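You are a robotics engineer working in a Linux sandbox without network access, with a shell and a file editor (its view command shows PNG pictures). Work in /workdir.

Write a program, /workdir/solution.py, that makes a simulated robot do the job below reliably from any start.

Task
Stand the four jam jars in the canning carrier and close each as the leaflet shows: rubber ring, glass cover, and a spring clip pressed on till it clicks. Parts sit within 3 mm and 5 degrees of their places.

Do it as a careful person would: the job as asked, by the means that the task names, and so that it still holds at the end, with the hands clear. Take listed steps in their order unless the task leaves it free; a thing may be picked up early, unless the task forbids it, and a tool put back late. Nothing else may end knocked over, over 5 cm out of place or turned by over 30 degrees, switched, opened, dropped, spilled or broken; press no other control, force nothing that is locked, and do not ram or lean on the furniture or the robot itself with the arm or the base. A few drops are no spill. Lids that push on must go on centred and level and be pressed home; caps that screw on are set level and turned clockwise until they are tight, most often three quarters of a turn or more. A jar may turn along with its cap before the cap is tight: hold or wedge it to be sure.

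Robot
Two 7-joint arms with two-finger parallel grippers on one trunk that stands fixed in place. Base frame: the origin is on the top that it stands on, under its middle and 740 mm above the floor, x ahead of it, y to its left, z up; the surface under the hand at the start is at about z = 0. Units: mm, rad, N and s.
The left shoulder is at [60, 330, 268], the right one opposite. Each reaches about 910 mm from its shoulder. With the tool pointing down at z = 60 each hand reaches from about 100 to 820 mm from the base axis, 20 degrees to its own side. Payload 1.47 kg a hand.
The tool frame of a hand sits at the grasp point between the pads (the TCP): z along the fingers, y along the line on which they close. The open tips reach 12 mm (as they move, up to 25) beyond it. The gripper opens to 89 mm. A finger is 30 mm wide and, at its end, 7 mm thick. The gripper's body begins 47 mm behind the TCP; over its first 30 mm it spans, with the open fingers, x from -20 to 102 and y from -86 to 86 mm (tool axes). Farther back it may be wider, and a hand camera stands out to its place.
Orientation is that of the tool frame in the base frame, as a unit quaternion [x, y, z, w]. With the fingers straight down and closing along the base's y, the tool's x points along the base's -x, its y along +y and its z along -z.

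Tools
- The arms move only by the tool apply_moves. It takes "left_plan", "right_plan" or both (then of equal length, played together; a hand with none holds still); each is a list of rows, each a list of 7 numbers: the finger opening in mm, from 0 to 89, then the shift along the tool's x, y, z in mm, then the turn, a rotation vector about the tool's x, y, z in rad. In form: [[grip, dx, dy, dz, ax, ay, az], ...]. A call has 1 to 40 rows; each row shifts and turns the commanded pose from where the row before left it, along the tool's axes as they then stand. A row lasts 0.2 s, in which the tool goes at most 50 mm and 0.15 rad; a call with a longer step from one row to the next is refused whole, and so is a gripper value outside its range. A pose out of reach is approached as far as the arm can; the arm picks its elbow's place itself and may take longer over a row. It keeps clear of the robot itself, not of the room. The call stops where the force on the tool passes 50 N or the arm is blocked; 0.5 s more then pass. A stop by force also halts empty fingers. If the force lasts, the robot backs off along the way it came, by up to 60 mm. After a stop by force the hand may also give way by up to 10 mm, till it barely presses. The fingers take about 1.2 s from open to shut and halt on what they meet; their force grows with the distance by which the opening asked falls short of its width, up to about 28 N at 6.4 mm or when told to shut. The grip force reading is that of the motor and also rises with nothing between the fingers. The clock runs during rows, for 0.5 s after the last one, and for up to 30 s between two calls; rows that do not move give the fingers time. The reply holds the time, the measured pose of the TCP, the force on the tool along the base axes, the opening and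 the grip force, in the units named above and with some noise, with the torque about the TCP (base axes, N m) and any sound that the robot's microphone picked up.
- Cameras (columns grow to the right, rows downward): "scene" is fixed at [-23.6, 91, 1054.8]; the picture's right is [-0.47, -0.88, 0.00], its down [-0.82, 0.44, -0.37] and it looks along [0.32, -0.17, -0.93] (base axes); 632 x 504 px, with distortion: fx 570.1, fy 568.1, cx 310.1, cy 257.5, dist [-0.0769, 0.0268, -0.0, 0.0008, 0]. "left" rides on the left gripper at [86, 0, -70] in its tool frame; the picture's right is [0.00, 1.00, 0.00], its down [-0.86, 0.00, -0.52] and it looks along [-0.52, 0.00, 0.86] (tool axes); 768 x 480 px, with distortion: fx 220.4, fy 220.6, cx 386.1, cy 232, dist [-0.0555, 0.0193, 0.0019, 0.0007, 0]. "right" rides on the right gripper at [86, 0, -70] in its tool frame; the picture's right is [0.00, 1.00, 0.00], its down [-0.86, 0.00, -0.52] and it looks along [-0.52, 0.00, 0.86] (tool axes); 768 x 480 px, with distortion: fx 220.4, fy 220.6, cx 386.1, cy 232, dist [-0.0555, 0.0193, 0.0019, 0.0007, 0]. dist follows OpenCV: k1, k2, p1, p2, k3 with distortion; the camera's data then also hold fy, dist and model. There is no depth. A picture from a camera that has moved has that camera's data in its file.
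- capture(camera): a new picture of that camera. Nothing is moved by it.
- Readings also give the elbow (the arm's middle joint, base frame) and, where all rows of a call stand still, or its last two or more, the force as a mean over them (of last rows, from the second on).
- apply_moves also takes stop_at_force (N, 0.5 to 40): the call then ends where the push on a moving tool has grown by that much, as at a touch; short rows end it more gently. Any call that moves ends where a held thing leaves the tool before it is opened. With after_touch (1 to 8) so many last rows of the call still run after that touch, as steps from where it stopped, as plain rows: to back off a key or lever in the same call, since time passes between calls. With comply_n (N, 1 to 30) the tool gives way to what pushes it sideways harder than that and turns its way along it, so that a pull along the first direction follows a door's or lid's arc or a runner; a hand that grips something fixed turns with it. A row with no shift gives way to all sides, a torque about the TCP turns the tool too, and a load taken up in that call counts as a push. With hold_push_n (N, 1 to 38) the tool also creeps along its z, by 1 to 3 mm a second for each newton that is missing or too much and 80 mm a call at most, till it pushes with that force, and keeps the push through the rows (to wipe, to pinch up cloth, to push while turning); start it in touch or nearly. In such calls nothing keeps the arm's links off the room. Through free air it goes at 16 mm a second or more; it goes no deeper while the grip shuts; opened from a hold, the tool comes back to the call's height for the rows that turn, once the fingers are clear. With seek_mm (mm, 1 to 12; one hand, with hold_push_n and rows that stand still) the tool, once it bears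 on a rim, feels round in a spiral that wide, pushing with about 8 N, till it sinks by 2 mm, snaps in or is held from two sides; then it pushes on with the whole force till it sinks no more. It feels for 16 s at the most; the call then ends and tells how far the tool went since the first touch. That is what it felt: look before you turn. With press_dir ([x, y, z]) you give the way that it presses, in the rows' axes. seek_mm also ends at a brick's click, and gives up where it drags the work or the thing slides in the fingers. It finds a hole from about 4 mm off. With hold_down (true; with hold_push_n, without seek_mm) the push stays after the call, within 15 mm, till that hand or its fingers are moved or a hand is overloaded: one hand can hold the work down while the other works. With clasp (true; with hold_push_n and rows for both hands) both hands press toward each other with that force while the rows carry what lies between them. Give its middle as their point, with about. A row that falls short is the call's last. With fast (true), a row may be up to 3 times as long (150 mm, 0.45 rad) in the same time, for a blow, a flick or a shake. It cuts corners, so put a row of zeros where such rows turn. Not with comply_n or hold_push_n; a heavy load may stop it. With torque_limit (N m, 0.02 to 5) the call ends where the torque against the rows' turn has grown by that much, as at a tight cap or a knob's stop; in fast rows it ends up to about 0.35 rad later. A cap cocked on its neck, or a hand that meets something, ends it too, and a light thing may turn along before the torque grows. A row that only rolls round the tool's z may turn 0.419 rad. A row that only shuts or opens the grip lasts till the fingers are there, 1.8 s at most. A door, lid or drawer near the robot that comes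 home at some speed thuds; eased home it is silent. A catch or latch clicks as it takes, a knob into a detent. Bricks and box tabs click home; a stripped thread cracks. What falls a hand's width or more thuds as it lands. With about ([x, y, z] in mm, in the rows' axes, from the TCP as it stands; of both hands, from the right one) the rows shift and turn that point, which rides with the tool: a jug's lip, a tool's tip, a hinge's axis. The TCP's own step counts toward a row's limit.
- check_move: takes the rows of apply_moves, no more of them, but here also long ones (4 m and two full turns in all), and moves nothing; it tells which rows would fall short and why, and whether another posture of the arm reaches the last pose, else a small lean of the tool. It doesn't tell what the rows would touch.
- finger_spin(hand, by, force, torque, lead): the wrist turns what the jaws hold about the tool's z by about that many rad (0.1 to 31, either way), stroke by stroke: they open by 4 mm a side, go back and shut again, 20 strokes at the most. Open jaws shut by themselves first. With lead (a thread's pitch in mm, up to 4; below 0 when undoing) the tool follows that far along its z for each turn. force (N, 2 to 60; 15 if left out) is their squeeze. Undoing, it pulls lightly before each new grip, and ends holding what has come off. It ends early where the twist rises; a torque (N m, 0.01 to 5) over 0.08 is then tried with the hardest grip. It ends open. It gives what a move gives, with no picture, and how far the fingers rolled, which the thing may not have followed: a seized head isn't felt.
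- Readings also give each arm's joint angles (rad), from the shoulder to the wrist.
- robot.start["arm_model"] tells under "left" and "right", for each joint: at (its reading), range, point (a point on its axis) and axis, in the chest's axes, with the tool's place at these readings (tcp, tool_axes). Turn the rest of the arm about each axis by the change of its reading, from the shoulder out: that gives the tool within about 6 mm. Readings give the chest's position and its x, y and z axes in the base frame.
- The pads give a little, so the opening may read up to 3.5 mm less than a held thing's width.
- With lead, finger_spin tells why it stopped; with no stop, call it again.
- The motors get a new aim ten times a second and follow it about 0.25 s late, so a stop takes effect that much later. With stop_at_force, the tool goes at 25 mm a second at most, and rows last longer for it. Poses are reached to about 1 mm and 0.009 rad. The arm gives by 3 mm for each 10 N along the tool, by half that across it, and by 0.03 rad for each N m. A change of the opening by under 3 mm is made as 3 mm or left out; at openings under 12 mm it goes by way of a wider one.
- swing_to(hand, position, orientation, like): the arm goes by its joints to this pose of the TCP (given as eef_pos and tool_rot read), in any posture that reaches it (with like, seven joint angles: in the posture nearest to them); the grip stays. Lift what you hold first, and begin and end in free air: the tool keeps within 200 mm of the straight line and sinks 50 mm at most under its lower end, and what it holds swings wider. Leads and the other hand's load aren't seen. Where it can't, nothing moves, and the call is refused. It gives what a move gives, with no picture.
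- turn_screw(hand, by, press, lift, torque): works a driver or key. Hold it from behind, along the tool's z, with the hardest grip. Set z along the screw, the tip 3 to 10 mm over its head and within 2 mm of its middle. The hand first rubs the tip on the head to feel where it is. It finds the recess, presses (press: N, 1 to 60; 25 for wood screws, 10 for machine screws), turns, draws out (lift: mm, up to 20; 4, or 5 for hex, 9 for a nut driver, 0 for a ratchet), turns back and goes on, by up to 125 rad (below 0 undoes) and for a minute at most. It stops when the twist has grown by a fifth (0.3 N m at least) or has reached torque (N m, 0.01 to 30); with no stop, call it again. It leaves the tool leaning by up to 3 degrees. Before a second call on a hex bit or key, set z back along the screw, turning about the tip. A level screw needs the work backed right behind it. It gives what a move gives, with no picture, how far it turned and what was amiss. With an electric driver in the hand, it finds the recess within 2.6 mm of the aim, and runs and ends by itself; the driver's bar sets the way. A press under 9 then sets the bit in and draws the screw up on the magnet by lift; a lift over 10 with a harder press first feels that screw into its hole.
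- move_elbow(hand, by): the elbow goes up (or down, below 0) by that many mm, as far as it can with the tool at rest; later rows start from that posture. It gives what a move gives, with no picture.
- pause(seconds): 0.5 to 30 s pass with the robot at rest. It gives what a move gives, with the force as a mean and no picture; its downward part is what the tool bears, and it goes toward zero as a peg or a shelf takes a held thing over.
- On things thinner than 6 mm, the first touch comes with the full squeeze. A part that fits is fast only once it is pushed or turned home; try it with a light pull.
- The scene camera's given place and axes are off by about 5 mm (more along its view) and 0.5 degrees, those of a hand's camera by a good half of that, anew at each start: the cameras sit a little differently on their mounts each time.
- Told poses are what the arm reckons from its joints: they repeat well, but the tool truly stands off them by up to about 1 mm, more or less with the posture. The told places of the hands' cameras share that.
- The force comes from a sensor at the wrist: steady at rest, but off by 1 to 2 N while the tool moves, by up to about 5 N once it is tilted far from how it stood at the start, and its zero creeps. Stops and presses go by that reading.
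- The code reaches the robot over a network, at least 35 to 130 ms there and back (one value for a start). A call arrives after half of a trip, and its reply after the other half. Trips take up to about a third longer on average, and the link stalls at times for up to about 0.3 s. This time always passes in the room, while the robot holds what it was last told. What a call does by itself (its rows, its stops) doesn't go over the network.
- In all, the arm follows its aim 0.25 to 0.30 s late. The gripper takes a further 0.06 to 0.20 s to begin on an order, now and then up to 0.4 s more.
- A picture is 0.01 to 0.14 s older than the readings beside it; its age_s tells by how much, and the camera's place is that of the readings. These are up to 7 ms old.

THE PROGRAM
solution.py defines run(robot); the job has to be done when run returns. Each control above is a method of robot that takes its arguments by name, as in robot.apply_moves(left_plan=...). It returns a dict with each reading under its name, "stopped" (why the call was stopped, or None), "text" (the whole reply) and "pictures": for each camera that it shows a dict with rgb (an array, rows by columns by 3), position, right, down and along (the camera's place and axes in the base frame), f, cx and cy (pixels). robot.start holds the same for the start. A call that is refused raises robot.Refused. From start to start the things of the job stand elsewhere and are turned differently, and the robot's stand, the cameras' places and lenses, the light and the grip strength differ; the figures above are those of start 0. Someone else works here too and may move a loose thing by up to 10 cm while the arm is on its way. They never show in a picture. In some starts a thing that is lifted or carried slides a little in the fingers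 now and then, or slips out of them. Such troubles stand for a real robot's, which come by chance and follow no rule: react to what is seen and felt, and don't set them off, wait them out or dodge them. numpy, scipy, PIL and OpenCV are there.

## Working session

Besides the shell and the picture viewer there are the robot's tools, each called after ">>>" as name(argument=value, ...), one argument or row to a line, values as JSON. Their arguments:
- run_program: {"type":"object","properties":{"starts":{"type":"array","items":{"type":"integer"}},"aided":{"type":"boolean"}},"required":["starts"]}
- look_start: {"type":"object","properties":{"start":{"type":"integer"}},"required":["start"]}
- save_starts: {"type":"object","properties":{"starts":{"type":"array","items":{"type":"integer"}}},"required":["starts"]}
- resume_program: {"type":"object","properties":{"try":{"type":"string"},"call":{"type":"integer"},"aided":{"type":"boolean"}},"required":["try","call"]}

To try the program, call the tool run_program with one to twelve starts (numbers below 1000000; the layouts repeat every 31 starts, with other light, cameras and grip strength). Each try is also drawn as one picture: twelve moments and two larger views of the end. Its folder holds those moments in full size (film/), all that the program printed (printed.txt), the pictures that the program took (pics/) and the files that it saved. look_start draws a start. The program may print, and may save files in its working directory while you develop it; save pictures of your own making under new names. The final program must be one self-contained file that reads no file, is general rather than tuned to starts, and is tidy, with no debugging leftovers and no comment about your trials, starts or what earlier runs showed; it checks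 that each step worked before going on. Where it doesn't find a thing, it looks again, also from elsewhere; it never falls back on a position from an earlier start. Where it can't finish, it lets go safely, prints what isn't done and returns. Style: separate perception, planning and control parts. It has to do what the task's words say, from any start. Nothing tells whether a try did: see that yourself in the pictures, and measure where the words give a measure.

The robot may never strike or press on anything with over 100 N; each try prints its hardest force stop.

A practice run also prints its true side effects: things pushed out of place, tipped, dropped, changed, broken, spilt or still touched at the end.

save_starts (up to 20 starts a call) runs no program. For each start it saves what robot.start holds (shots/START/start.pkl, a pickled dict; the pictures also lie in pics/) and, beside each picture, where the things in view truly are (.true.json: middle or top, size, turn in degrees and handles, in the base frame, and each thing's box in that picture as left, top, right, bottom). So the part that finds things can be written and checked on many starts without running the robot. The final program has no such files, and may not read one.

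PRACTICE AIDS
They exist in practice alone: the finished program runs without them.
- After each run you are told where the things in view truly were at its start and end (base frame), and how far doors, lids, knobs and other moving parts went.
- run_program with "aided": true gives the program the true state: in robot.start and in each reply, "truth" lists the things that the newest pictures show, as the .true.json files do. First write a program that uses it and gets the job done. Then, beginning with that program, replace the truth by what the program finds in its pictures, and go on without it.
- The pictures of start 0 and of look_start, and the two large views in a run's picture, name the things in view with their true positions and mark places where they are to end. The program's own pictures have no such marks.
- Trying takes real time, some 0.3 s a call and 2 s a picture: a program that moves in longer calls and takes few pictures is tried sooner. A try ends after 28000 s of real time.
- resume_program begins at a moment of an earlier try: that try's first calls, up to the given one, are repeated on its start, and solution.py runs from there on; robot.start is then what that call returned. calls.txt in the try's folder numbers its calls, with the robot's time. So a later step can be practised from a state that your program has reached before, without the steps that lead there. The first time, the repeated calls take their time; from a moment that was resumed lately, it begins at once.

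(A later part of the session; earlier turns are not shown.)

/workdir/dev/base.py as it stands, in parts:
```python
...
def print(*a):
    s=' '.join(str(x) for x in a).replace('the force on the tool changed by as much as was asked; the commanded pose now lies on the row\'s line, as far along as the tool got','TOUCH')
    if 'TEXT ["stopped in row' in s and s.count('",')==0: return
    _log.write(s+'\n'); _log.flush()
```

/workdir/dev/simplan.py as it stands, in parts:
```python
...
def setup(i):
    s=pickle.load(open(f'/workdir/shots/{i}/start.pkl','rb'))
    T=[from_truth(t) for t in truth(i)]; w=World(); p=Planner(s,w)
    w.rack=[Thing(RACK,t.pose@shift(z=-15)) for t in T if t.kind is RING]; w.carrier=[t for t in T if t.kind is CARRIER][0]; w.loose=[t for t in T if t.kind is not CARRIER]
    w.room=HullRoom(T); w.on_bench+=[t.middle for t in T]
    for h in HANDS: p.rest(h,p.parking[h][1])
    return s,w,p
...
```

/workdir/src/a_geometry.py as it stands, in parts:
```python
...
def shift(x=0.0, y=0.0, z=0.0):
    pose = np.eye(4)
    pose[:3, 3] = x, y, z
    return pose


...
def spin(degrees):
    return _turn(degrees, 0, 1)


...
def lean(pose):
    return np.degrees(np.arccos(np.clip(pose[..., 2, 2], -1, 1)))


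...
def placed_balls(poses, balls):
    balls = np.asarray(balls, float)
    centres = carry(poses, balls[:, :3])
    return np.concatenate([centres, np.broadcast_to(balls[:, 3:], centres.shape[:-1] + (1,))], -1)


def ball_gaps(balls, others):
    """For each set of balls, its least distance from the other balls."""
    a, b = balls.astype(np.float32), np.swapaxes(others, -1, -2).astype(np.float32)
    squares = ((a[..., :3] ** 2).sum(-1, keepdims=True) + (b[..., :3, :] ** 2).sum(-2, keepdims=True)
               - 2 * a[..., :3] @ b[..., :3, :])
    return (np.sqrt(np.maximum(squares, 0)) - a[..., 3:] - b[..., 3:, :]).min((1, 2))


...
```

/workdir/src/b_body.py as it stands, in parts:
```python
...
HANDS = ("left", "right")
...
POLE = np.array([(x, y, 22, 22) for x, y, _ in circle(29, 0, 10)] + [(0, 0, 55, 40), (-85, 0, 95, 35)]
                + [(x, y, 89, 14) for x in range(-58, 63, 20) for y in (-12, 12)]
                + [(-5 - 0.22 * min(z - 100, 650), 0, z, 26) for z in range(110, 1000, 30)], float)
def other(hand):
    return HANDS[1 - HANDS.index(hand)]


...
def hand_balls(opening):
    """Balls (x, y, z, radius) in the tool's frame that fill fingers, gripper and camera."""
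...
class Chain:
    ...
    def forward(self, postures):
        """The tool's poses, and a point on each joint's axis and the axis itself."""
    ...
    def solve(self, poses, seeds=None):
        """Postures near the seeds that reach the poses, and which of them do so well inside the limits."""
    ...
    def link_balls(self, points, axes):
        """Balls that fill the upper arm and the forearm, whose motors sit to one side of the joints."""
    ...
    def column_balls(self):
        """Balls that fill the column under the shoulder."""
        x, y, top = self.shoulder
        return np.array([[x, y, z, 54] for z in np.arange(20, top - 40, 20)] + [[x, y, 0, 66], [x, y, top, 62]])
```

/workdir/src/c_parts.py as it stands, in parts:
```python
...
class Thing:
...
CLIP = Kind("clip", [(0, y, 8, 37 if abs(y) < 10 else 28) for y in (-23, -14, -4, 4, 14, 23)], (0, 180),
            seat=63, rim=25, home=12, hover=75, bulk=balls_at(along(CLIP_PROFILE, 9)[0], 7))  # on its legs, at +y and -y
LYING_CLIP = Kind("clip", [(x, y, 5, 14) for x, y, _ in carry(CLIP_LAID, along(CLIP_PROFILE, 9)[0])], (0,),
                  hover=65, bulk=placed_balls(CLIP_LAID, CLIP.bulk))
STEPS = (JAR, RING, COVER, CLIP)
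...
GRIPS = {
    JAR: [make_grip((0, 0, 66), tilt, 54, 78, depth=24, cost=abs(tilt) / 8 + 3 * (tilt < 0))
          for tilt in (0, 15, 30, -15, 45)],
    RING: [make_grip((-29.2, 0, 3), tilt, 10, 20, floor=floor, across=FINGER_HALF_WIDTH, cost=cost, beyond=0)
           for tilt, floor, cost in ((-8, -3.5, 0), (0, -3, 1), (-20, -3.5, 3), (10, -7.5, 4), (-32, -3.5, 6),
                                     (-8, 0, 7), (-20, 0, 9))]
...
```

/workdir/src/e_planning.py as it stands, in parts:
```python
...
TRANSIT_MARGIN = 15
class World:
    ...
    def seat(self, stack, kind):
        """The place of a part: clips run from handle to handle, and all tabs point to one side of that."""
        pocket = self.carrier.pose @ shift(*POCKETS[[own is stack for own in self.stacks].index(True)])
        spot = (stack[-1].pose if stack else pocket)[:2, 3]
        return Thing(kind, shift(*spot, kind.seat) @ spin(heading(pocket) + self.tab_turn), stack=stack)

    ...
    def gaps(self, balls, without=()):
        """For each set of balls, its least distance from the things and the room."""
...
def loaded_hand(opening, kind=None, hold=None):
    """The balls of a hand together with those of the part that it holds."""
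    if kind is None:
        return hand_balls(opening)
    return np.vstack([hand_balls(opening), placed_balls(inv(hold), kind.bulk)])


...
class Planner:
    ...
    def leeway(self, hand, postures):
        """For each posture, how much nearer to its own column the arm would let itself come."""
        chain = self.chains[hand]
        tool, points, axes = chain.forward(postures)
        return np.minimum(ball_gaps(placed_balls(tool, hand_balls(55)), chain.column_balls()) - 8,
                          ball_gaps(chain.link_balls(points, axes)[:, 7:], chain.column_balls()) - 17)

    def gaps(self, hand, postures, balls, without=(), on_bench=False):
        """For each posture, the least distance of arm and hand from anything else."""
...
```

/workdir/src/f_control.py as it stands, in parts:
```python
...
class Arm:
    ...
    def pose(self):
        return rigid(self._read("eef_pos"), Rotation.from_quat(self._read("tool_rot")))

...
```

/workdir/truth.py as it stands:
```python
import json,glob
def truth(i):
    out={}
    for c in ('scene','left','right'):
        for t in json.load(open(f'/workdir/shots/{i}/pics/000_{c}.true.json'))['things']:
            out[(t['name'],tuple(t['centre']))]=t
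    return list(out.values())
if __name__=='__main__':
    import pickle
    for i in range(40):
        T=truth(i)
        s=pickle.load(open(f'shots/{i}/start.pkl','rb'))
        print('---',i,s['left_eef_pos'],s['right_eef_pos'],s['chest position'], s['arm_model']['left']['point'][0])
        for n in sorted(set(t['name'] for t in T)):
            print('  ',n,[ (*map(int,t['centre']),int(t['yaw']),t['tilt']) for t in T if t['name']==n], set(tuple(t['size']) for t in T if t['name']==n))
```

```bash
cd /workdir && cat src/d2_detect.py src/d5_things.py
```

```text
# ---- finding things: many views are laid over each other on a plane at the thing's height

@dataclass
class Mark:
    """How a kind of thing stands out: its colour at spots on it exceeds that at spots around it."""
    height: float
    colour: tuple  # weights of red, green and blue
    sides: list  # for each side of the thing, the spots on it and those around it
    turns: tuple
    least: float


def round_mark(height, colour, on, around, least):
    def quarter(radii, number):
        return np.vstack([circle(radius, 0, 48)[12 * number:12 * number + 12, :2] for radius in radii])
    return Mark(height, colour, [(quarter(on, side), quarter(around, side)) for side in range(4)], (0,), least)


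def lying_clip_mark():
    sides = []
    for corners in ([(-3, 29), (-26, 29)], [(-26, 29), (-26, 11), (-35, 8), (-36, 0)]):
        points, directions = along(corners)
        aside = 11 * directions[:, ::-1] * [1, -1]
        sides += [(points * [1, side], np.vstack([points - aside, points + aside]) * [1, side]) for side in (1, -1)]
    return Mark(7, (-1, 0, 0.3), sides, tuple(range(0, 360, 10)), 0.05)


def standing_clip_mark():
    sides = []
    for low, high in ((-27, -14), (14, 27)):
        points, _ = along([(0, low), (0, high)])
        sides.append((np.vstack([points + (x, 0) for x in (-3, 0, 3)]), np.vstack([points + (x, 0) for x in (-17, 17)])))
    return Mark(28, (-1, 0, 1), sides, tuple(range(0, 180, 10)), 0.15)


# Kind, the height at which it stands, and its mark.
CARRIER_MARK = round_mark(5, (-1, 0, 1), (70, 80, 90), (108, 115), 0.15)
RING_MARK = round_mark(2, (1, -1, 0), (23, 25), (12, 36), 0.15)
MARKS = [
    (JAR, 0, round_mark(70, (0.15, -1, 0.7), (5, 10, 14), (30, 35), 0.15)),
    (RING, RACK_TOP, RING_MARK),
    (RING, 0, RING_MARK),
    (COVER, 0, round_mark(9, (-1, 1, 0), (12, 18, 22), (33, 37), 0.13)),
    (LYING_CLIP, 0, lying_clip_mark()),
    (CLIP, 0, standing_clip_mark()),
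]


class Chart:
    """A grid over a part of the bench."""
    STEP = 2.5

    def __init__(self, views, low, high):
        self.views, self.low = views, np.array(low, float)
        self.grid = np.stack(np.meshgrid(*(np.arange(a, b, self.STEP) for a, b in zip(low, high)), indexing="ij"), -1)

    def layer(self, height):
        """The colours on a plane, as they differ from the bench's; nearer views count for more."""
        points = np.dstack([self.grid, np.full(self.grid.shape[:2], height)]).astype(np.float32)
        total, weights = np.zeros(points.shape, np.float32), np.zeros(points.shape[:2], np.float32)
        for view in self.views:
            seen = view.sees(points)
            weight = (400 / np.linalg.norm(points[seen] - view.pose[:3, 3], axis=1)) ** 4
            total[seen] += weight[:, None] * (lookup(view.log, view.project(points[seen])) - view.camera.bench_colour)
            weights[seen] += weight
        nearest_seen = ndimage.distance_transform_edt(weights == 0, return_distances=False, return_indices=True)
        return (total / np.maximum(weights, 1e-9)[..., None])[tuple(nearest_seen)]

    def kernel(self, on, around, turn):
        half = int(np.linalg.norm(around, axis=1).max() / self.STEP) + 2
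        kernel = np.zeros((2 * half + 1, 2 * half + 1), np.float32)
        for spots, sign in ((on, 1), (around, -1)):
            cells = np.round(spots @ spin(turn)[:2, :2].T / self.STEP).astype(int) + half
            np.add.at(kernel, tuple(cells.T), sign / len(spots))
        return kernel

    def find(self, mark, count, base=0):
        """The poses at which all sides of the mark stand out best, each with its contrast."""
        image = blur(self.layer(base + mark.height) @ np.float32(mark.colour), 0.6)
        scores = np.array([np.min([cv2.filter2D(image, -1, self.kernel(on, around, turn)) for on, around in mark.sides], 0)
                           for turn in mark.turns])
        best, found = np.pad(scores.max(0)[12:-12, 12:-12], 12), []
        while len(found) < count and best.max() > mark.least:
            cell = np.unravel_index(best.argmax(), best.shape)
            found.append((shift(*self.grid[cell], base) @ spin(mark.turns[scores[(slice(None), *cell)].argmax()]), best[cell]))
            best[np.linalg.norm(self.grid - self.grid[cell], axis=2) < 45] = 0
        return found


def learn_bench_colour(views):
    """Notes the colour that the bench has in each camera that took the views."""
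    points = np.array([(x, y, 0) for x in range(150, 500, 10) for y in range(-350, 351, 10)], float)
    for camera in {view.camera for view in views}:
        camera.bench_colour = np.median(np.vstack([lookup(view.log, view.project(points[view.sees(points)]))
                                                   for view in views if view.camera is camera]), 0)


# ---- putting the two together: things, found and measured

BENCH = (-110, -920), (920, 920)  # the corners of what the arms can reach
LEAST_FIT = {CARRIER: 0.08, JAR: 0.27, RING: 0.3, COVER: 0.16, UPTURNED_COVER: 0.16, LYING_CLIP: 0.11, CLIP: 0.15}
# What tells a part in its place from what lies under it: spots on it, a colour, a percentile and its least value.
SIGNS = {
    JAR: (np.vstack([circle(6, 70, 8), circle(13, 70, 16)]), (1, -2, 1), 75, 0.33),
    RING: (circle(24.3, 2, 24), ORANGE, 50, 0.3),
    COVER: (np.vstack([circle(6, 12, 8), circle(13, 12, 16)]), GREEN, 75, 0.18),
    CLIP: (np.array([(x, y, 27.3 if abs(y) > 9 else 37) for x in (-3, 0, 3) for y in (-18, -15, -3, 0, 3, 15, 18)]),
           (1, -2, 1), 25, 0.03),
}


def outline_at(kind, pose):
    return (SEATED_OUTLINES if pose[2, 3] > kind.seat - 1 > 0 else OUTLINES)[kind]


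def measure(views, kind, guess, reach=12, turn=20):
    """The pose of a part that stands near the guess, or None."""
    pose, score = fit(views, outline_at(kind, guess), guess, (reach, reach, 0, 0, 0, turn * (kind.turns != ANY_TURN)))
    return pose if score > LEAST_FIT[kind] else None


def measure_astray(views, kind, guess):
    """Like measure, for a part that may also lie on something or lean; only a clearly better fit is a sign of that."""
    outline, turn = outline_at(kind, guess), 20 * (kind.turns != ANY_TURN)
    best, best_score = fit(views, outline, guess, (15, 15, 0, 0, 0, turn))
    raised, _ = fit(views, outline, shift(z=3) @ best, (10, 10, 14, 0, 0, turn / 2))
    for tip in (0, 18):
        pose, score = fit(views, outline, raised, (3, 3, 3, tip, tip, turn / 4))
        if score > 1.15 * best_score and pose[2, 3] > -1.5:
            best, best_score = pose, score
    return best if best_score > LEAST_FIT[kind] else None


def nearest_views(views, pose, count=3):
    seeing = [view for view in views if view.sees(pose[None, :3, 3] + (0, 0, 10))[0]]
    return sorted(seeing, key=lambda view: np.linalg.norm(view.pose[:3, 3] - pose[:3, 3]))[:count]


def turn_to_tab(views, pose):
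    """The pose of a ring, spun so that its tab points to -x."""
    turns = np.arange(0, 360, 3)
    tab = np.array([(x, y, 2) for x in (-30, -32, -34) for y in (-3, 0, 3)], float)
    spots = carry(np.array([pose @ spin(turn) for turn in turns]), tab)
    redness = sum((lookup(view.log, view.project(spots)) @ np.float32(RING_MARK.colour)).mean(1) for view in views)
    return pose @ spin(turns[np.argmax(redness)])


def find_parts(chart, name, is_plausible, count):
    """So many loose parts of one name as the chart shows most clearly."""
    found = [(score / mark.least, Thing(kind, pose)) for kind, base, mark in MARKS if kind.name == name and count > 0
             for pose, score in chart.find(mark, 20, base)]
    parts = []
    for _, part in sorted(found, key=lambda item: -item[0]):
        views = nearest_views(chart.views, part.pose)
        if len(parts) < count and views and is_plausible(part) \
                and all(np.linalg.norm(part.middle - kept.middle) > 42 for kept in parts):
            guess = turn_to_tab(views, part.pose) if part.kind is RING else part.pose
            part.pose, _ = fit(views, OUTLINES[part.kind], guess, (12, 12, 0, 0, 0, 20 * (part.kind.turns != ANY_TURN)))
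            parts.append(part)
    return parts


def find_in_place(views, place):
    """The pose of a part that is at a place in the carrier or near it, or None."""
    guess = turn_to_tab(views, place.pose) if place.kind is RING else place.pose
    pose = measure(views, place.kind, guess)
    if pose is None:
        return None
    spots, colour, percentile, least = SIGNS[place.kind]
    spots = carry(pose, spots)
    colours = [lookup(view.log, view.project(spots))[view.sees(spots)] - view.camera.bench_colour for view in views]
    return pose if np.percentile(np.vstack(colours + [np.zeros(3)]) @ colour, percentile) > least else None


def is_upturned(view, cover):
    """Whether a cover on the bench shows its recess, whose far wall looks browner than its rim and its floor."""
    x, y, _ = carry(inv(cover), view.pose[None, :3, 3])[0]
    facing = cover @ spin(np.degrees(np.arctan2(y, x)))

    def blueness(radius, z):
        return lookup(view.log, view.project(carry(facing, circle(radius, z)[28:45]))) @ np.float32([-1, 0, 1])

    wall = np.min([blueness(21.3, z) for z in (9, 10, 11)], 0)
    return np.median(np.minimum(blueness(22.5, 12), blueness(12, 8)) - wall) > 0.055


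def spot_carrier(views):
    """Where the carrier roughly stands, or None."""
    found = Chart(views, *BENCH).find(CARRIER_MARK, 1)
    return found[0][0] if found else None


def locate_carrier(views, guess):
    """The pose of the carrier within a finger's width of the guess, however it is turned, or None."""
    options = [fit(views, OUTLINES[CARRIER], holes @ spin(turn), (2, 2, 0, 0, 0, 2))
               for holes in (search_carrier(view, guess, 22, range(-30, 30)) for view in views) for turn in (0, 60, -60)]
    pose, score = max(options, key=lambda option: option[1], default=(None, 0))
    return pose if score > LEAST_FIT[CARRIER] else None


def measure_in_hand(view, kind, guess):
    """The pose of a held part, or None. Only a clearly better fit is taken as a sign that it slid or tipped."""
    closing = np.abs(view.tool[:3, 1] @ guess[:3, :3]) > 0.7
    best, best_score = fit([view], OUTLINES[kind], guess, (2, 2, 2, 0, 0, 0))
    for slide, tip in ((10, 0), (7, 15)):
        pose, score = fit([view], OUTLINES[kind], guess, np.r_[np.where(closing, 2, slide), tip * closing])
        if score > 1.2 * best_score:
            best, best_score = pose, score
    return best if best_score > LEAST_FIT[kind] else None
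```

View /workdir/view/a.png

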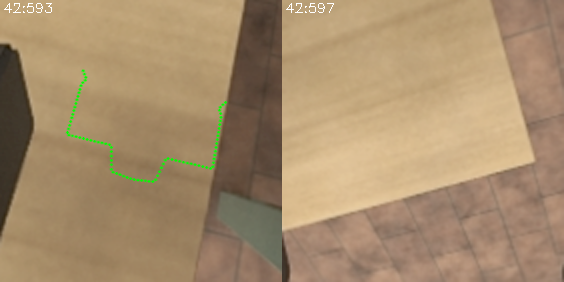

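View /workdir/runs/022_start42/film.png

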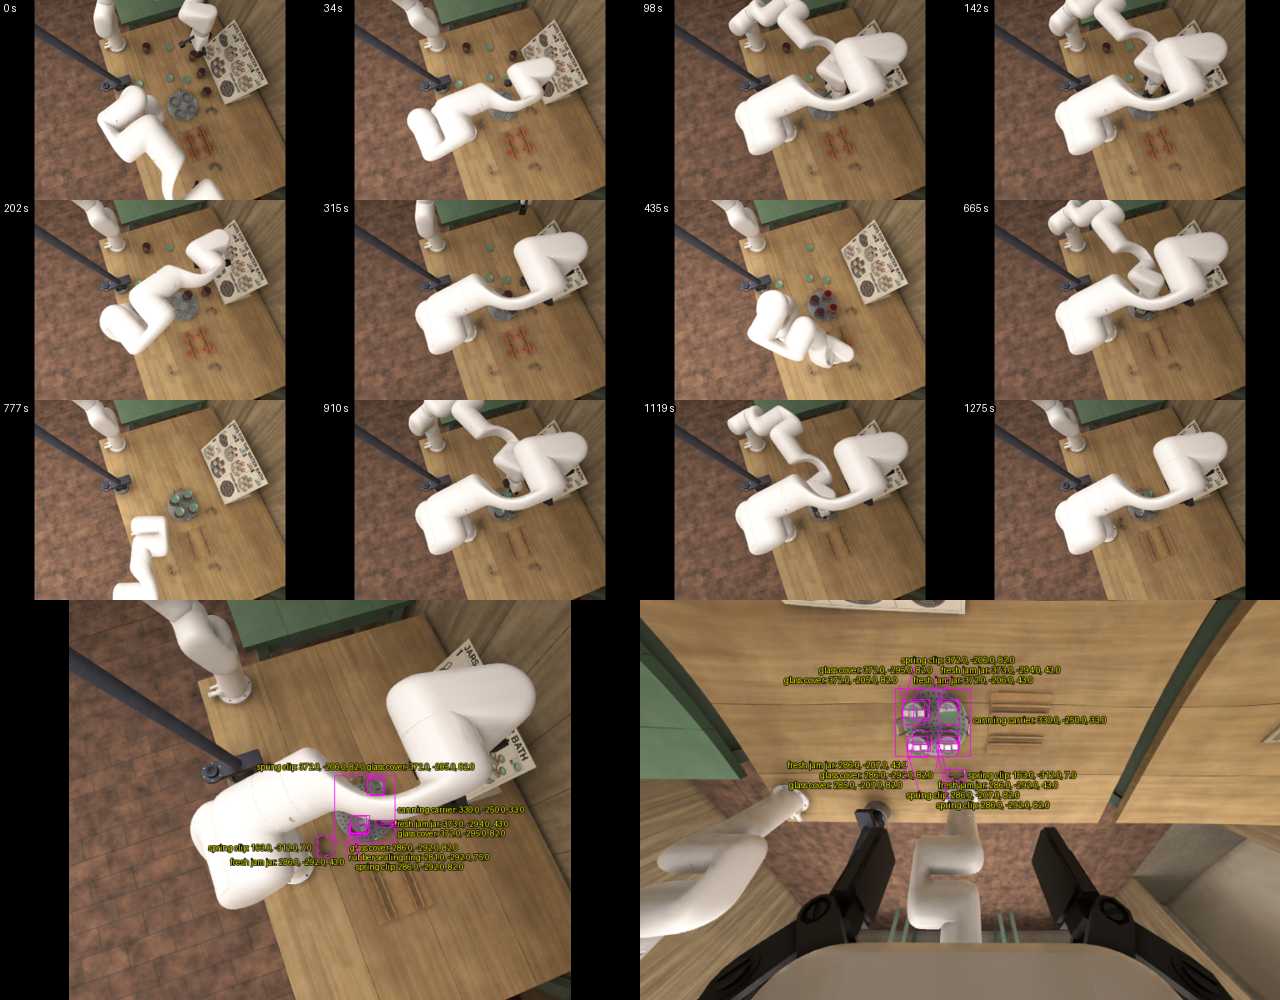

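```bash
cd /workdir && cat dev/env.py dev/simplan.py; cat src/d4_room.py
```

```text
import os,glob,time,sys
os.chdir('/tmp'); sys.path[:0]=['/workdir/dev','/workdir']
from vw import grid,zoom
from data import *
exec(''.join(open(f).read() for f in sorted(glob.glob('/workdir/src/[a-z]*_*.py'))))
exec(open('/workdir/dev/hooks.py').read())
DEBUG=False
np.set_printoptions(precision=2,suppress=True,linewidth=170)
class Run:
    def __init__(s,run):
        s.name=run; s.R=recs(run); s.start=start(run); s.w=World(); s.p=Planner(s.start,s.w)
        for h in HANDS: s.p.rest(h,s.p.parking[h][1])
        s.cam={h:HandCamera(pic(f'/workdir/runs/{run}/pics/000_{h}.png'),s.tool(s.start,h)) for h in HANDS}
        f=f'/workdir/runs/{run}/cal.pkl'
        if os.path.exists(f):
            for h,c in pickle.load(open(f,'rb')).items(): s.cam[h].correction=c
    def tool(s,st,h): return rigid(st[h+'_eef_pos'],Rotation.from_quat(st[h+'_tool_rot']))
    def view(s,r):
        h=r['cam']; st=r['state']; p=pic(r); v=View(p,s.cam[h],s.p.robot_balls(h,np.array(st[h+'_joint angles']),s.tool(st,h),st[h+'_grip_width'])); v.rec=r; v.bgr=p['rgb'][...,::-1].copy(); return v
    def views(s,tag,h=None): return [s.view(r) for r in s.R if r['tag'].startswith(tag) and h in (None,r['cam'])]
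    def truth(s,tag='survey'):
        d={}
        for r in s.R:
            if r['tag'].startswith(tag):
                for t in r['truth'] or []: d[(t['name'],tuple(t['centre']))]=t
        return [t for t in map(from_truth,d.values()) if t]
def runs(pat): return [os.path.basename(r) for r in sorted(glob.glob('/workdir/runs/'+pat))]
def overlay(v,outline,pose,f=3,half=60,col=(0,255,0)):
    g=Gauge(v,outline,pose,0.0001); P=v.project(carry(pose,g.inner)); c=v.project(carry(pose,outline[:,:3])).mean(0).round()
    im=zoom(cv2.getRectSubPix(v.bgr,(2*half+1,2*half+1),tuple(map(float,c))),f)
    for p in ((P-c+half+0.5)*f-0.5): cv2.circle(im,(int(p[0]*16),int(p[1]*16)),10,col,-1,cv2.LINE_AA,4)
    return im
def old(r,n):
    a,b=n.split('/'); L=pickle.load(open(f'/workdir/runs/{a}_start0/{b}.pkl','rb')); h=list(L['pictures'])[0]; p=L['pictures'][h]
    tool=told_pose(p)@inv(r.cam[h].mount); v=View(p,r.cam[h],placed_balls(tool,hand_balls(L.get(h+'_grip_width',60)))); v.bgr=p['rgb'][...,::-1].copy(); v.truth=L.get('truth'); return v
"offline planning of whole jobs on the true layouts"
exec(open('/workdir/dev/env.py').read())
from truth import truth
def setup(i):
    s=pickle.load(open(f'/workdir/shots/{i}/start.pkl','rb'))
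    T=[from_truth(t) for t in truth(i)]; w=World(); p=Planner(s,w)
    w.rack=[Thing(RACK,t.pose@shift(z=-15)) for t in T if t.kind is RING]; w.carrier=[t for t in T if t.kind is CARRIER][0]; w.loose=[t for t in T if t.kind is not CARRIER]
    w.room=HullRoom(T); w.on_bench+=[t.middle for t in T]
    for h in HANDS: p.rest(h,p.parking[h][1])
    return s,w,p
if __name__=='__main__':
  for i in map(int,sys.argv[1:]):
    s,w,p=setup(i); t0=time.process_time(); out=[]
    cur={h:p.parking[h][1] for h in HANDS}
    for lev,kind in enumerate(STEPS):
        if kind is RING: p.choose_tab_turn()
        for it in range(14):
            if not w.missing(kind): break
            things,seats=w.work_for(kind); m=p.next_move(things,seats)
            if m is None:
                out.append(f'{kind.name}:FAIL'+str([t.pose[:2,3].round().tolist() for t in things])); w.loose=[t for t in w.loose if t not in things]
                [st.append(w.seat(st,kind)) for st in w.stacks if len(st)==lev]; break
            h=p.working=m.hand; o=other(h)
            r0=p.route(o,cur[o],p.parking[o][1],60); cur[o]=p.parking[o][1]
            r1=p.route(h,cur[h],m.pick.posture,m.grip.opening)
            r2=p.route(h,m.pick.posture,m.place.posture,m.grip.width,m.pick.target.kind,m.grip.hold); w.loose.remove(m.pick.target); cur[h]=m.place.posture
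            st=m.place.target.stack; (w.loose if st is None else st).append(Thing(m.place.target.kind,m.place.pose,stack=st))
            tilt=round(180-lean(m.grip.hold)); lee=min(p.leeway(h,np.array([v.posture,p.chains[h].solve((shift(z=-v.target.kind.hover)@v.hover)[None],v.posture[None])[0][0]])).min() for v in (m.pick,m.place))
            if lee<32 or any(r is None for r in (r0,r1,r2)) or m.cost>16 or (st is None and tilt<50):
                out.append(kind.name[:2]+h[0].upper()+(str(tilt) if tilt else '')+('>' if st is None else '')+('w%d'%m.grip.width if m.grip.width<11 else '')+''.join('!' if r is None else '' for r in (r0,r1,r2))+('(lee%d)'%lee if lee<32 else '')+('c%d'%m.cost if m.cost>16 else ''))
    print(i,' '.join(out),round(time.process_time()-t0),flush=True)


# ---- the room: what the arms have to keep away from besides the parts

class Fence:
    """Until the room has been seen, the arms keep to about the width that they take up at rest."""

    def __init__(self, resting_balls):
        y, radius = resting_balls[:, 1], resting_balls[:, 3]
        self.left, self.right = max(492, (y + radius).max() + 40), min(-492, (y - radius).min() - 40)

    def gaps(self, balls):
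        return np.minimum(self.left - balls[..., 1], balls[..., 1] - self.right) - balls[..., 3]


class Backdrop:
    """The leaflet that leans at the back of the bench, and the wall behind it."""
    LEAN, HALF_WIDTH, TOP, WALL = np.radians(28.5), 210, 265, 262

    def __init__(self, foot):
        self.foot = foot  # the middle of the leaflet's lower edge, with x toward the wall

    def gaps(self, balls):
        x, y, z = np.moveaxis(carry(inv(self.foot), balls[..., :3]), -1, 0)
        before = z * np.sin(self.LEAN) - x * np.cos(self.LEAN)
        leaflet = np.max([before, np.abs(y) - self.HALF_WIDTH, z - self.TOP], 0)
        return np.minimum(leaflet, self.WALL - x) - balls[..., 3]


def keypoints(view):
    """The camera's place, and the ray and the description of each striking spot in the view."""
    image = np.clip(128 + 150 * (view.brightness - blur(view.brightness, 12)), 0, 255).astype(np.uint8)
    open_view = cv2.resize((view.free_depth > 5000).astype(np.uint8), image.shape[::-1])
    spots, looks = cv2.SIFT_create(1200, contrastThreshold=0.03).detectAndCompute(image, open_view)
    rays = view.camera.rays(np.array([spot.pt for spot in spots])) @ view.pose[:3, :3].T
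    return view.pose[:3, 3], rays, looks / np.linalg.norm(looks, axis=1, keepdims=True)


def stereo_points(views):
    """Points in space at which two views show the same spot."""
    points = []
    for (eye, rays, looks), (eye_2, rays_2, looks_2) in itertools.combinations(map(keypoints, views), 2):
        unlike = 1 - looks @ looks_2.T
        partner, least = unlike.argmin(1), np.sort(unlike, 1)[:, :2]
        sure = (least[:, 0] < 0.8 * least[:, 1]) & (unlike.argmin(0)[partner] == np.arange(len(partner)))
        rays, rays_2, base = rays[sure], rays_2[partner[sure]], eye_2 - eye
        across = np.cross(rays, rays_2)
        sine = np.linalg.norm(across, axis=1) + 1e-6
        depth = (np.cross(base, rays_2) * across).sum(1) / sine ** 2
        meet = (sine > 0.14) & (depth > 100) & (depth < 1000) & (np.abs(across @ base) < 10 * sine)
        points.append((eye + depth[:, None] * rays)[meet])
    return np.vstack(points)


def find_backdrop(views):
    """Finds the leaflet as the leaning plane that holds the most points; None if there is none."""
    points = stereo_points(views)
    points = points[(points[:, 2] > 25) & (points[:, 2] < Backdrop.TOP)]
    best = np.zeros((0, 3)), 0
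    for turn in range(-180, 180):
        local = carry(spin(-turn), points)
        local[:, 0] -= local[:, 2] * np.tan(Backdrop.LEAN)
        crowd = ndimage.gaussian_filter1d(np.histogram(local[:, 0], np.arange(0, 1200))[0].astype(float), 6)
        on_plane = local[np.abs(local[:, 0] - crowd.argmax()) < 8]
        if len(on_plane) > len(best[0]):
            best = on_plane, turn
    on_plane, turn = best
    if len(on_plane) < 40:
        return None
    foot = spin(turn) @ shift(np.median(on_plane[:, 0]), np.percentile(on_plane[:, 1], [3, 97]).mean())
    upward, half = np.array([np.sin(Backdrop.LEAN), 0, np.cos(Backdrop.LEAN)]), np.array([0, Backdrop.HALF_WIDTH, 0])
    border = straight_edges([half + 200 * upward, half, -half, 200 * upward - half], ANY_COLOUR, 10,
                            np.cross(upward, (0, 1, 0)))
    return Backdrop(fit(views, border, foot, (24, 60, 0, 0, 0, 4))[0])
```

```bash
cd /workdir && cat truth.py; cat > dev/why.py <<'E'
"why.py: which limit keeps each grip from a part"
exec(open('/workdir/dev/simplan.py').read().split("if __name__")[0])
def load_all(w,levels=4):
    for kind in STEPS[:levels]:
        for st in w.stacks: st.append(w.seat(st,kind))
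        w.loose=[t for t in w.loose if t.kind.name!=kind.name or kind is CLIP]
def parts(p,hand,postures,balls,without,on_bench=False):
    chain=p.chains[hand]; tool,points,axes=chain.forward(postures)
    own,links=placed_balls(tool,balls),chain.link_balls(points,axes); body=np.concatenate([own,links],1)
    ob=own[...,2]-own[...,3]+np.where(on_bench&(balls[:,3]<10),TRANSIT_MARGIN,0)
    return dict(world=p.world.gaps(body,without),bench=ob.min(1),lee=p.leeway(hand,postures),pole=ball_gaps(body,POLE)-5,other=ball_gaps(body,p.resting[other(hand)])-5,col=ball_gaps(own,chain.column_balls()),self=ball_gaps(own,links[:,:4]))
def why(p,t,grips):
    for g in grips:
        for h in HANDS:
            c=p.chains[h]; best=None
            for turn in t.kind.turns:
                con=(t.pose@spin(turn)@g.hold)[None]; lo,ok=c.solve(con)
                if not ok[0]: continue
                hi,ok=c.solve(shift(z=t.kind.hover)@con,lo)
                if not ok[0]: continue
                a=parts(p,h,lo,np.vstack([hand_balls(g.opening),hand_balls(g.width)]),[t],True); b=parts(p,h,hi,loaded_hand(g.opening,t.kind,g.hold),[t])
                m=min(min(v[0] for v in a.values())+1,min(v[0] for v in b.values())-3)
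                if best is None or m>best[0]: best=m,turn,{k:round(v[0]) for k,v in a.items() if v[0]<4},{k:round(v[0]) for k,v in b.items() if v[0]<8}
            if best and best[0]>-25: print(h,'w',g.width,'tilt',round(180-lean(g.hold)),'z',g.hold[:2,2].round(1),round(best[0]),*best[1:])
if __name__=='__main__':
    s,w,p=setup(11); load_all(w); t=Thing(LYING_CLIP,shift(181,-312)); w.loose=[t]
    why(p,t,GRIPS[LYING_CLIP])
E
python3 dev/why.py; python3 dev/simplan.py 11
```

```text
import json,glob
def truth(i):
    out={}
    for c in ('scene','left','right'):
        for t in json.load(open(f'/workdir/shots/{i}/pics/000_{c}.true.json'))['things']:
            out[(t['name'],tuple(t['centre']))]=t
    return list(out.values())
if __name__=='__main__':
    import pickle
    for i in range(40):
        T=truth(i)
        s=pickle.load(open(f'shots/{i}/start.pkl','rb'))
        print('---',i,s['left_eef_pos'],s['right_eef_pos'],s['chest position'], s['arm_model']['left']['point'][0])
        for n in sorted(set(t['name'] for t in T)):
            print('  ',n,[ (*map(int,t['centre']),int(t['yaw']),t['tilt']) for t in T if t['name']==n], set(tuple(t['size']) for t in T if t['name']==n))
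left w 61 tilt 0 z [ 0. -0.] -22 0 {'world': -6, 'other': -23} {'other': -8}
left w 61 tilt 30 z [-0.5  0. ] -15 0 {'world': 1, 'other': -12} {'other': -12}
left w 10.5 tilt 15 z [-0.  -0.3] -23 0 {'other': -24} {'other': -18}
left w 10.5 tilt 15 z [ 0.  -0.3] -23 0 {'other': -24} {'other': -18}
left w 61 tilt 45 z [-0.7  0. ] -15 0 {'world': -16} {}
left w 10.5 tilt 30 z [-0.  -0.5] -13 0 {'other': -11} {'other': -10}
left w 10.5 tilt 30 z [ 0.  -0.5] -13 0 {'other': -11} {'other': -10}
left w 10.5 tilt 45 z [-0.  -0.7] -5 0 {'other': -2} {'other': -2}
right w 10.5 tilt 45 z [-0.  -0.7] -16 0 {'lee': -15, 'col': 3} {'lee': -13, 'col': 3}
left w 3 tilt 0 z [ 0. -0.] -18 0 {'other': -19} {'other': -4}
left w 3 tilt 0 z [ 0. -0.] -8 0 {'world': -2, 'other': -9} {'other': 7}
left w 3 tilt 20 z [-0.3  0. ] -15 0 {'other': -12} {'other': -12}
11 riR8w10(lee24) clR> clip:FAIL[[181.0, -312.0]] 42
```

```bash
cd /workdir && grep -n -E 'STOCK|MOVE|TROUBLE|PRESS' runs/022_start38/log.txt | sed -n '18,60p' | cut -c1-230; ./lg 022_start38 1015 1036; ./lg 022_start38 1128 1146
```

```text
1010:MOVE left clip [353.0, 346.0, 0.0] -> seat [140.0, -19.0, 63.0] tilt 0 w 21.6 cost 0.2 cpu 0.05
1033:TROUBLE a clip slipped out of the fingers
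1077:STOCK True [('clip', 383, -8, 0, 174), ('clip', 418, -249, 0, 160), ('clip', 376, -445, 0, 72), ('clip', -88, 14, 0, 69)] carrier [195.14, 4.51] -21.91 leaflet [554.43, -105.06]
1078:MOVE right clip [382.0, -428.0, 0.0] -> spot [430.0, -360.0, 0.0] tilt 55 w 61 cost 3.38 cpu 2.86
1122:MOVE right clip [433.0, -357.0, 0.0] -> seat [171.0, 60.0, 63.0] tilt 0 w 21.6 cost 0.17 cpu 0.04
1144:TROUBLE a clip slipped out of the fingers
1188:STOCK True [('clip', 383, -8, 0, 174), ('clipS', 439, -305, 0, 160), ('clip', 418, -249, 0, 160), ('clipS', 352, 57, 0, 159)] carrier [195.14, 4.51] -21.91 leaflet [554.43, -105.06]
1189:MOVE left clip [352.0, 57.0, 0.0] -> seat [140.0, -19.0, 63.0] tilt 0 w 21.6 cost 1.17 cpu 0.07
1210:TROUBLE a clip is not quite where it was seen
1214:MOVE left clip [354.0, 62.0, 0.0] -> seat [140.0, -19.0, 63.0] tilt 0 w 21.6 cost 1.02 cpu 0.09
1229:TROUBLE the fingers missed a clip
1273:STOCK True [('clip', 383, -8, 0, 174), ('clipS', 439, -305, 0, 160), ('clip', 418, -249, 0, 160), ('clip', -86, 14, 0, 72)] carrier [195.14, 4.51] -21.91 leaflet [554.43, -105.06]
1274:MOVE right clip [439.0, -305.0, 0.0] -> seat [251.0, 28.0, 63.0] tilt 0 w 21.6 cost 0.95 cpu 0.05
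1358:PRESS True max 12.2
1362:MOVE right clip [365.0, -6.0, 0.0] -> spot [445.0, -105.0, 0.0] tilt 0 w 61 cost 5.77 cpu 30.85
1378:TROUBLE a clip slipped out of the fingers
1422:STOCK True [('clip', 423, -4, 0, 1), ('clip', 418, -249, 0, 160), ('clip', -98, 31, 0, 3)] carrier [195.14, 4.51] -21.91 leaflet [554.43, -105.06]
1423:MOVE left clip [441.0, -4.0, 0.0] -> spot [490.0, 210.0, 0.0] tilt 0 w 61 cost 5.75 cpu 31.83
1470:MOVE left clip [489.0, 210.0, 0.0] -> spot [400.0, 315.0, 0.0] tilt 55 w 61 cost 2.96 cpu 1.9
1515:MOVE left clip [399.0, 313.0, 0.0] -> seat [140.0, -19.0, 63.0] tilt 0 w 21.6 cost 0.19 cpu 0.03
1603:PRESS True max 20.8
1607:MOVE left clip [401.0, -243.0, 0.0] -> spot [400.0, 30.0, 0.0] tilt 0 w 61 cost 5.95 cpu 26.03
1660:MOVE left clip [400.0, 28.0, 0.0] -> spot [355.0, 345.0, 0.0] tilt 55 w 61 cost 3.12 cpu 4.14
1704:MOVE left clip [354.0, 345.0, 0.0] -> seat [171.0, 60.0, 63.0] tilt 0 w 21.6 cost 0.25 cpu 0.02
1791:PRESS True max 18.8
1795:NOMOVE [('clip', [-98.0, 31.0])]
1885:STOCK True [('clip', 363, 75, 0, 159)] carrier [195.14, 4.51] -21.91 leaflet [554.43, -105.06]
1886:MOVE right clip [346.0, 82.0, 0.0] -> spot [445.0, -315.0, 0.0] tilt 55 w 61 cost 4.85 cpu 2.78
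1908:TROUBLE a clip is not where it was seen
1952:STOCK True [('clip', -86, 22, 0, 71)] carrier [195.14, 4.51] -21.91 leaflet [554.43, -105.06]
1953:NOMOVE [('clip', [-86.0, 22.0])]
2043:STOCK True [('clip', 362, 75, 0, 160)] carrier [195.14, 4.51] -21.91 leaflet [554.43, -105.06]
2044:MOVE right clip [345.0, 81.0, 0.0] -> spot [445.0, -315.0, 0.0] tilt 55 w 61 cost 5.61 cpu 3.19
2066:TROUBLE a clip is not where it was seen
2131:STOCK True [('clip', -96, 35, 0, -9)] carrier [195.37, 5.68] -21.47 leaflet [554.43, -105.06]
2132:NOMOVE [('clip', [-96.0, 35.0])]
2222:STOCK True [('clip', -100, 39, 0, 0)] carrier [195.37, 5.68] -21.47 leaflet [554.43, -105.06]
2223:NOMOVE [('clip', [-100.0, 39.0])]
2224:TROUBLE no clip was found that can be brought to its place

 see clip s 0.51 d [0.9,1.2,0] [0,0] err [-29.5,355.2,11.5] yaw 5 tilt 90
550 a l [353.4,346.9,67.1] F [-0.1,-0.5,0.5] w31.9   aim [-0.1,-0.3,-1.1] 0.11
551 cap
 see clip s 0.48 d [0,-0.7,0] [0,0.2] err [-29.5,354.5,11.5] yaw 5 tilt 90
552 a l [353.4,346.2,52.3] F [0.1,-0.4,1] w31.9 STOP4
553 a l [353.7,346.9,52.4] F [0,-0.3,0.7] w32.3   aim [0.2,0.4,-0.4] 0.29
554 cap
 see clip s 0.45 d [0.4,-0.3,0] [0,-0.3] err [-29.1,354.2,11.5] yaw 5 tilt 90
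555 a l [353.8,346.9,52.8] F [0.3,-0.5,0.6] w21.6 
556 a l [354,346.8,127.4] F [0,-0.5,0.1] w21.6   aim [0.5,0.3,-0.4] 0.26
557 cap
 hand clip s 0.46 d [0.4,0.8,0.5] [0,0] err [-28.7,354.7,87.1] yaw 6 tilt 90
 wide clip s 0.46 d [0.6,0.8,0.9] [0,0] err [-28.5,354.7,87.4] yaw 6 tilt 90
 tip clip s 0.46 d [1.2,0.6,0.5] [-1.2,0] err [-28.3,354.6,87.1] yaw 6 tilt 90
558 swing l [346.5,188.9,151.2] F [0.4,-0.1,0.6] w10.3 dq 0.19 STOP stopped (left hand): the held thing left the tool; the command
TROUBLE a clip slipped out of the fingers
559 a l [346.1,189.7,150.9] F [0,-0.6,0.6] w31.9 
560 a l [346.1,189.7,150.9] F [0,-0.7,0.3] w31.9   aim [-0.4,0.8,-0.3] 0.16

628 a r [433.4,-356.7,67.2] F [-0.1,0.2,-0.2] w31.9   aim [0.1,-0.2,-1] 0.16
629 cap
 see clip s 0.48 d [-0.1,0.1,0] [0,-0.1] err [1.2,1.6,-0.5] yaw 0
630 a r [433.8,-356.6,52.5] F [-0.2,0,0.4] w31.9   aim [0.6,-0.2,-0.3] 0.19
631 cap
 see clip s 0.44 d [0.4,-0.2,0] [0,-0.5] err [1.4,1.2,-0.5] yaw -0
632 a r [434,-357,52.8] F [0,1.2,2.3] w21.6 
633 a r [433.3,-357.1,127.6] F [-0.2,0.1,-0.6] w21.6   aim [0.1,-0.7,-0.2] 0.11
634 cap
 hand clip s 0.46 d [0.5,-0.7,0.4] [0,0] err [2,0.7,1.2] yaw -0
 wide clip s 0.46 d [0.9,-0.8,0.8] [0,0] err [2.3,0.4,1.6] yaw -0
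 tip clip s 0.46 d [1,-0.8,0.7] [-0.3,0] err [2.3,0.4,1.5] yaw -0
635 swing r [432.4,-242.8,141] F [1.3,-1.8,-0.5] w9.9 dq 0.31 STOP stopped (right hand): the held thing left the tool; the command
TROUBLE a clip slipped out of the fingers
636 a r [432.8,-245.5,140.5] F [-0.3,0.3,-0.5] w31.9 
637 a r [432.2,-246.1,148.6] F [-0.2,0,-0.4] w31.9 
```

View /workdir/runs/022_start38/film.png

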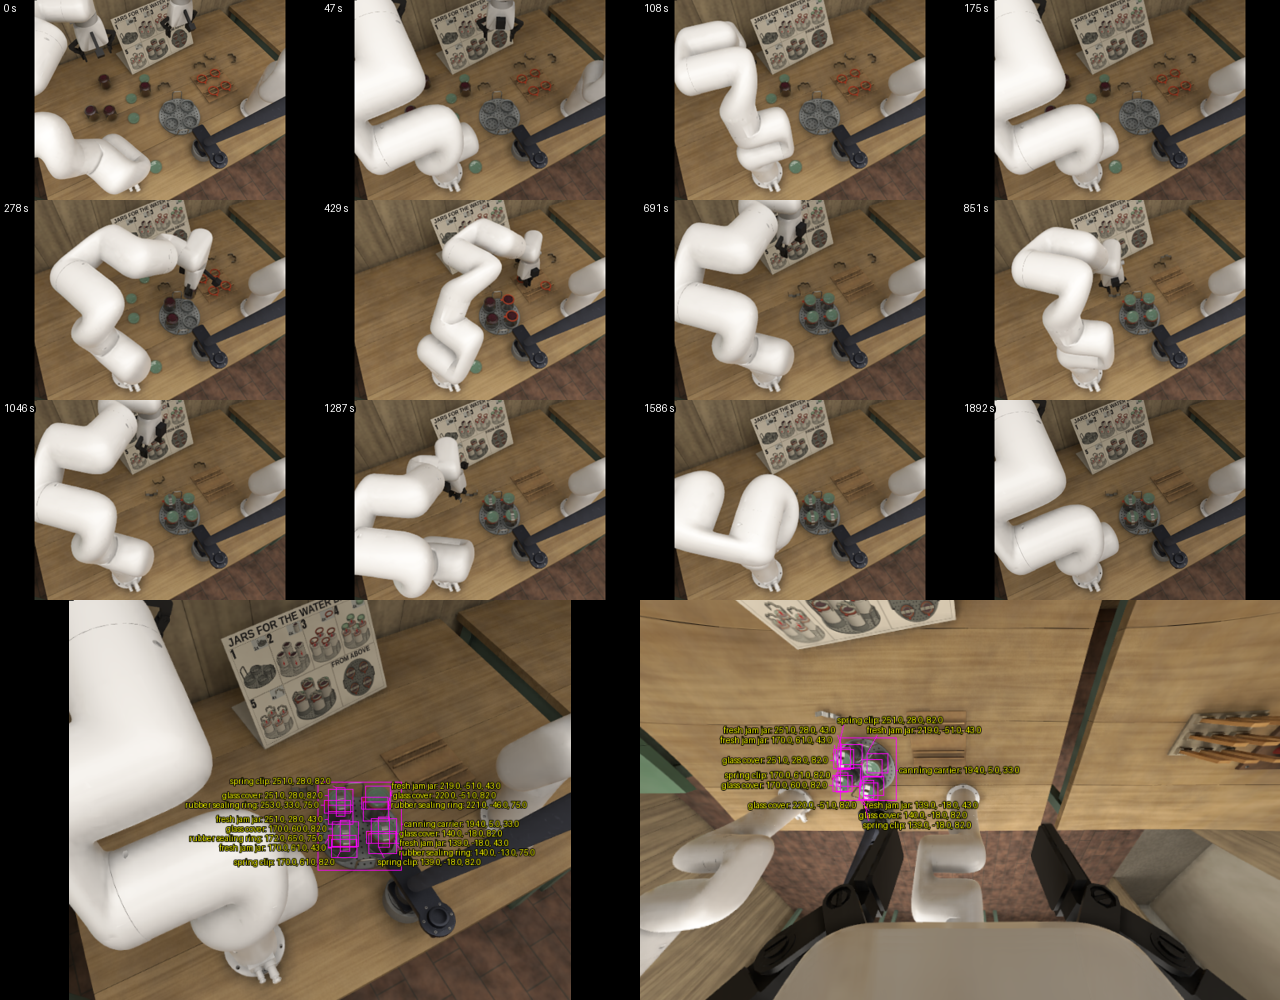

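```bash
cd /workdir && ./lg 022_start38 1189 1232 | grep -E 'cap|see|wide|tip|hand|TROU'; ./lg 022_start38 1886 1908 | grep -E 'cap|see|wide|tip|hand|TROU'; HALF=55 F=3 python3 dev/show.py -r 022_start38 676-700 1212-1232
```

```text
681 cap
 see clip s 0.35 d [5.7,5.4,0] [0,1.7] err [-23.5,68.3,11.5] yaw -13 tilt 90
685 cap
688 cap
691 cap
 see clip s 0.32 d [-0.1,-5,0] [0,1.5] err [-28.8,69.8,11.5] yaw -13 tilt 90
 wide clip s 0.35 d [2.2,0.3,-13.6] [0,0.3] err [-31,70.3,0.9] yaw -13 tilt 90
 hand clip s 0.37 d [0,0.1,-0.8] [0,0] err [-31,70.2,0.1] yaw -13 tilt 90
 tip clip s 0.37 d [0.3,0.2,-0.8] [-0.6,0] err [-31.2,70.2,0.1] yaw -13 tilt 90
TROUBLE a clip is not quite where it was seen
697 cap
 see clip s 0.33 d [1.2,1.2,0] [0,9.4] err [-27.3,70.5,11.5] yaw -4 tilt 90
699 cap
 see clip s 0.39 d [-6.1,-4.3,0] [0,-9.6] err [-34.1,67.3,11.5] yaw -14 tilt 90
701 cap
 see clip s 0.25 d [-1.8,1.5,0] [0,-1.3] err [-35.2,69.3,11.5] yaw -15 tilt 90
TROUBLE the fingers missed a clip
1119 cap
 see clip s 0.08 d [0.2,0.8,0] [0,1.6] err [111.8,47,-75] yaw 3
1123 cap
1126 cap
1129 cap
 see clip s 0.05 d [0.6,0.1,0] [0,0.7] err [111.5,47.5,-75] yaw 2
 wide clip s 0.06 d [0.1,1.8,-7.2] [0,0.1] err [110.8,45.9,-79.2] yaw 2
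 hand clip s 0.06 d [0,0.2,-0.2] [0,0.2] err [110.7,45.8,-79.4] yaw 2
 tip clip s 0.07 d [0.1,-0.1,-0.5] [-0.3,0.1] err [110.8,45.8,-79.7] yaw 2
TROUBLE a clip is not where it was seen
```

```bash
cd /workdir && HALF=55 F=3.2 python3 dev/show.py -r 022_start38 681-701 1119-1129
```

```text
(no output)
```

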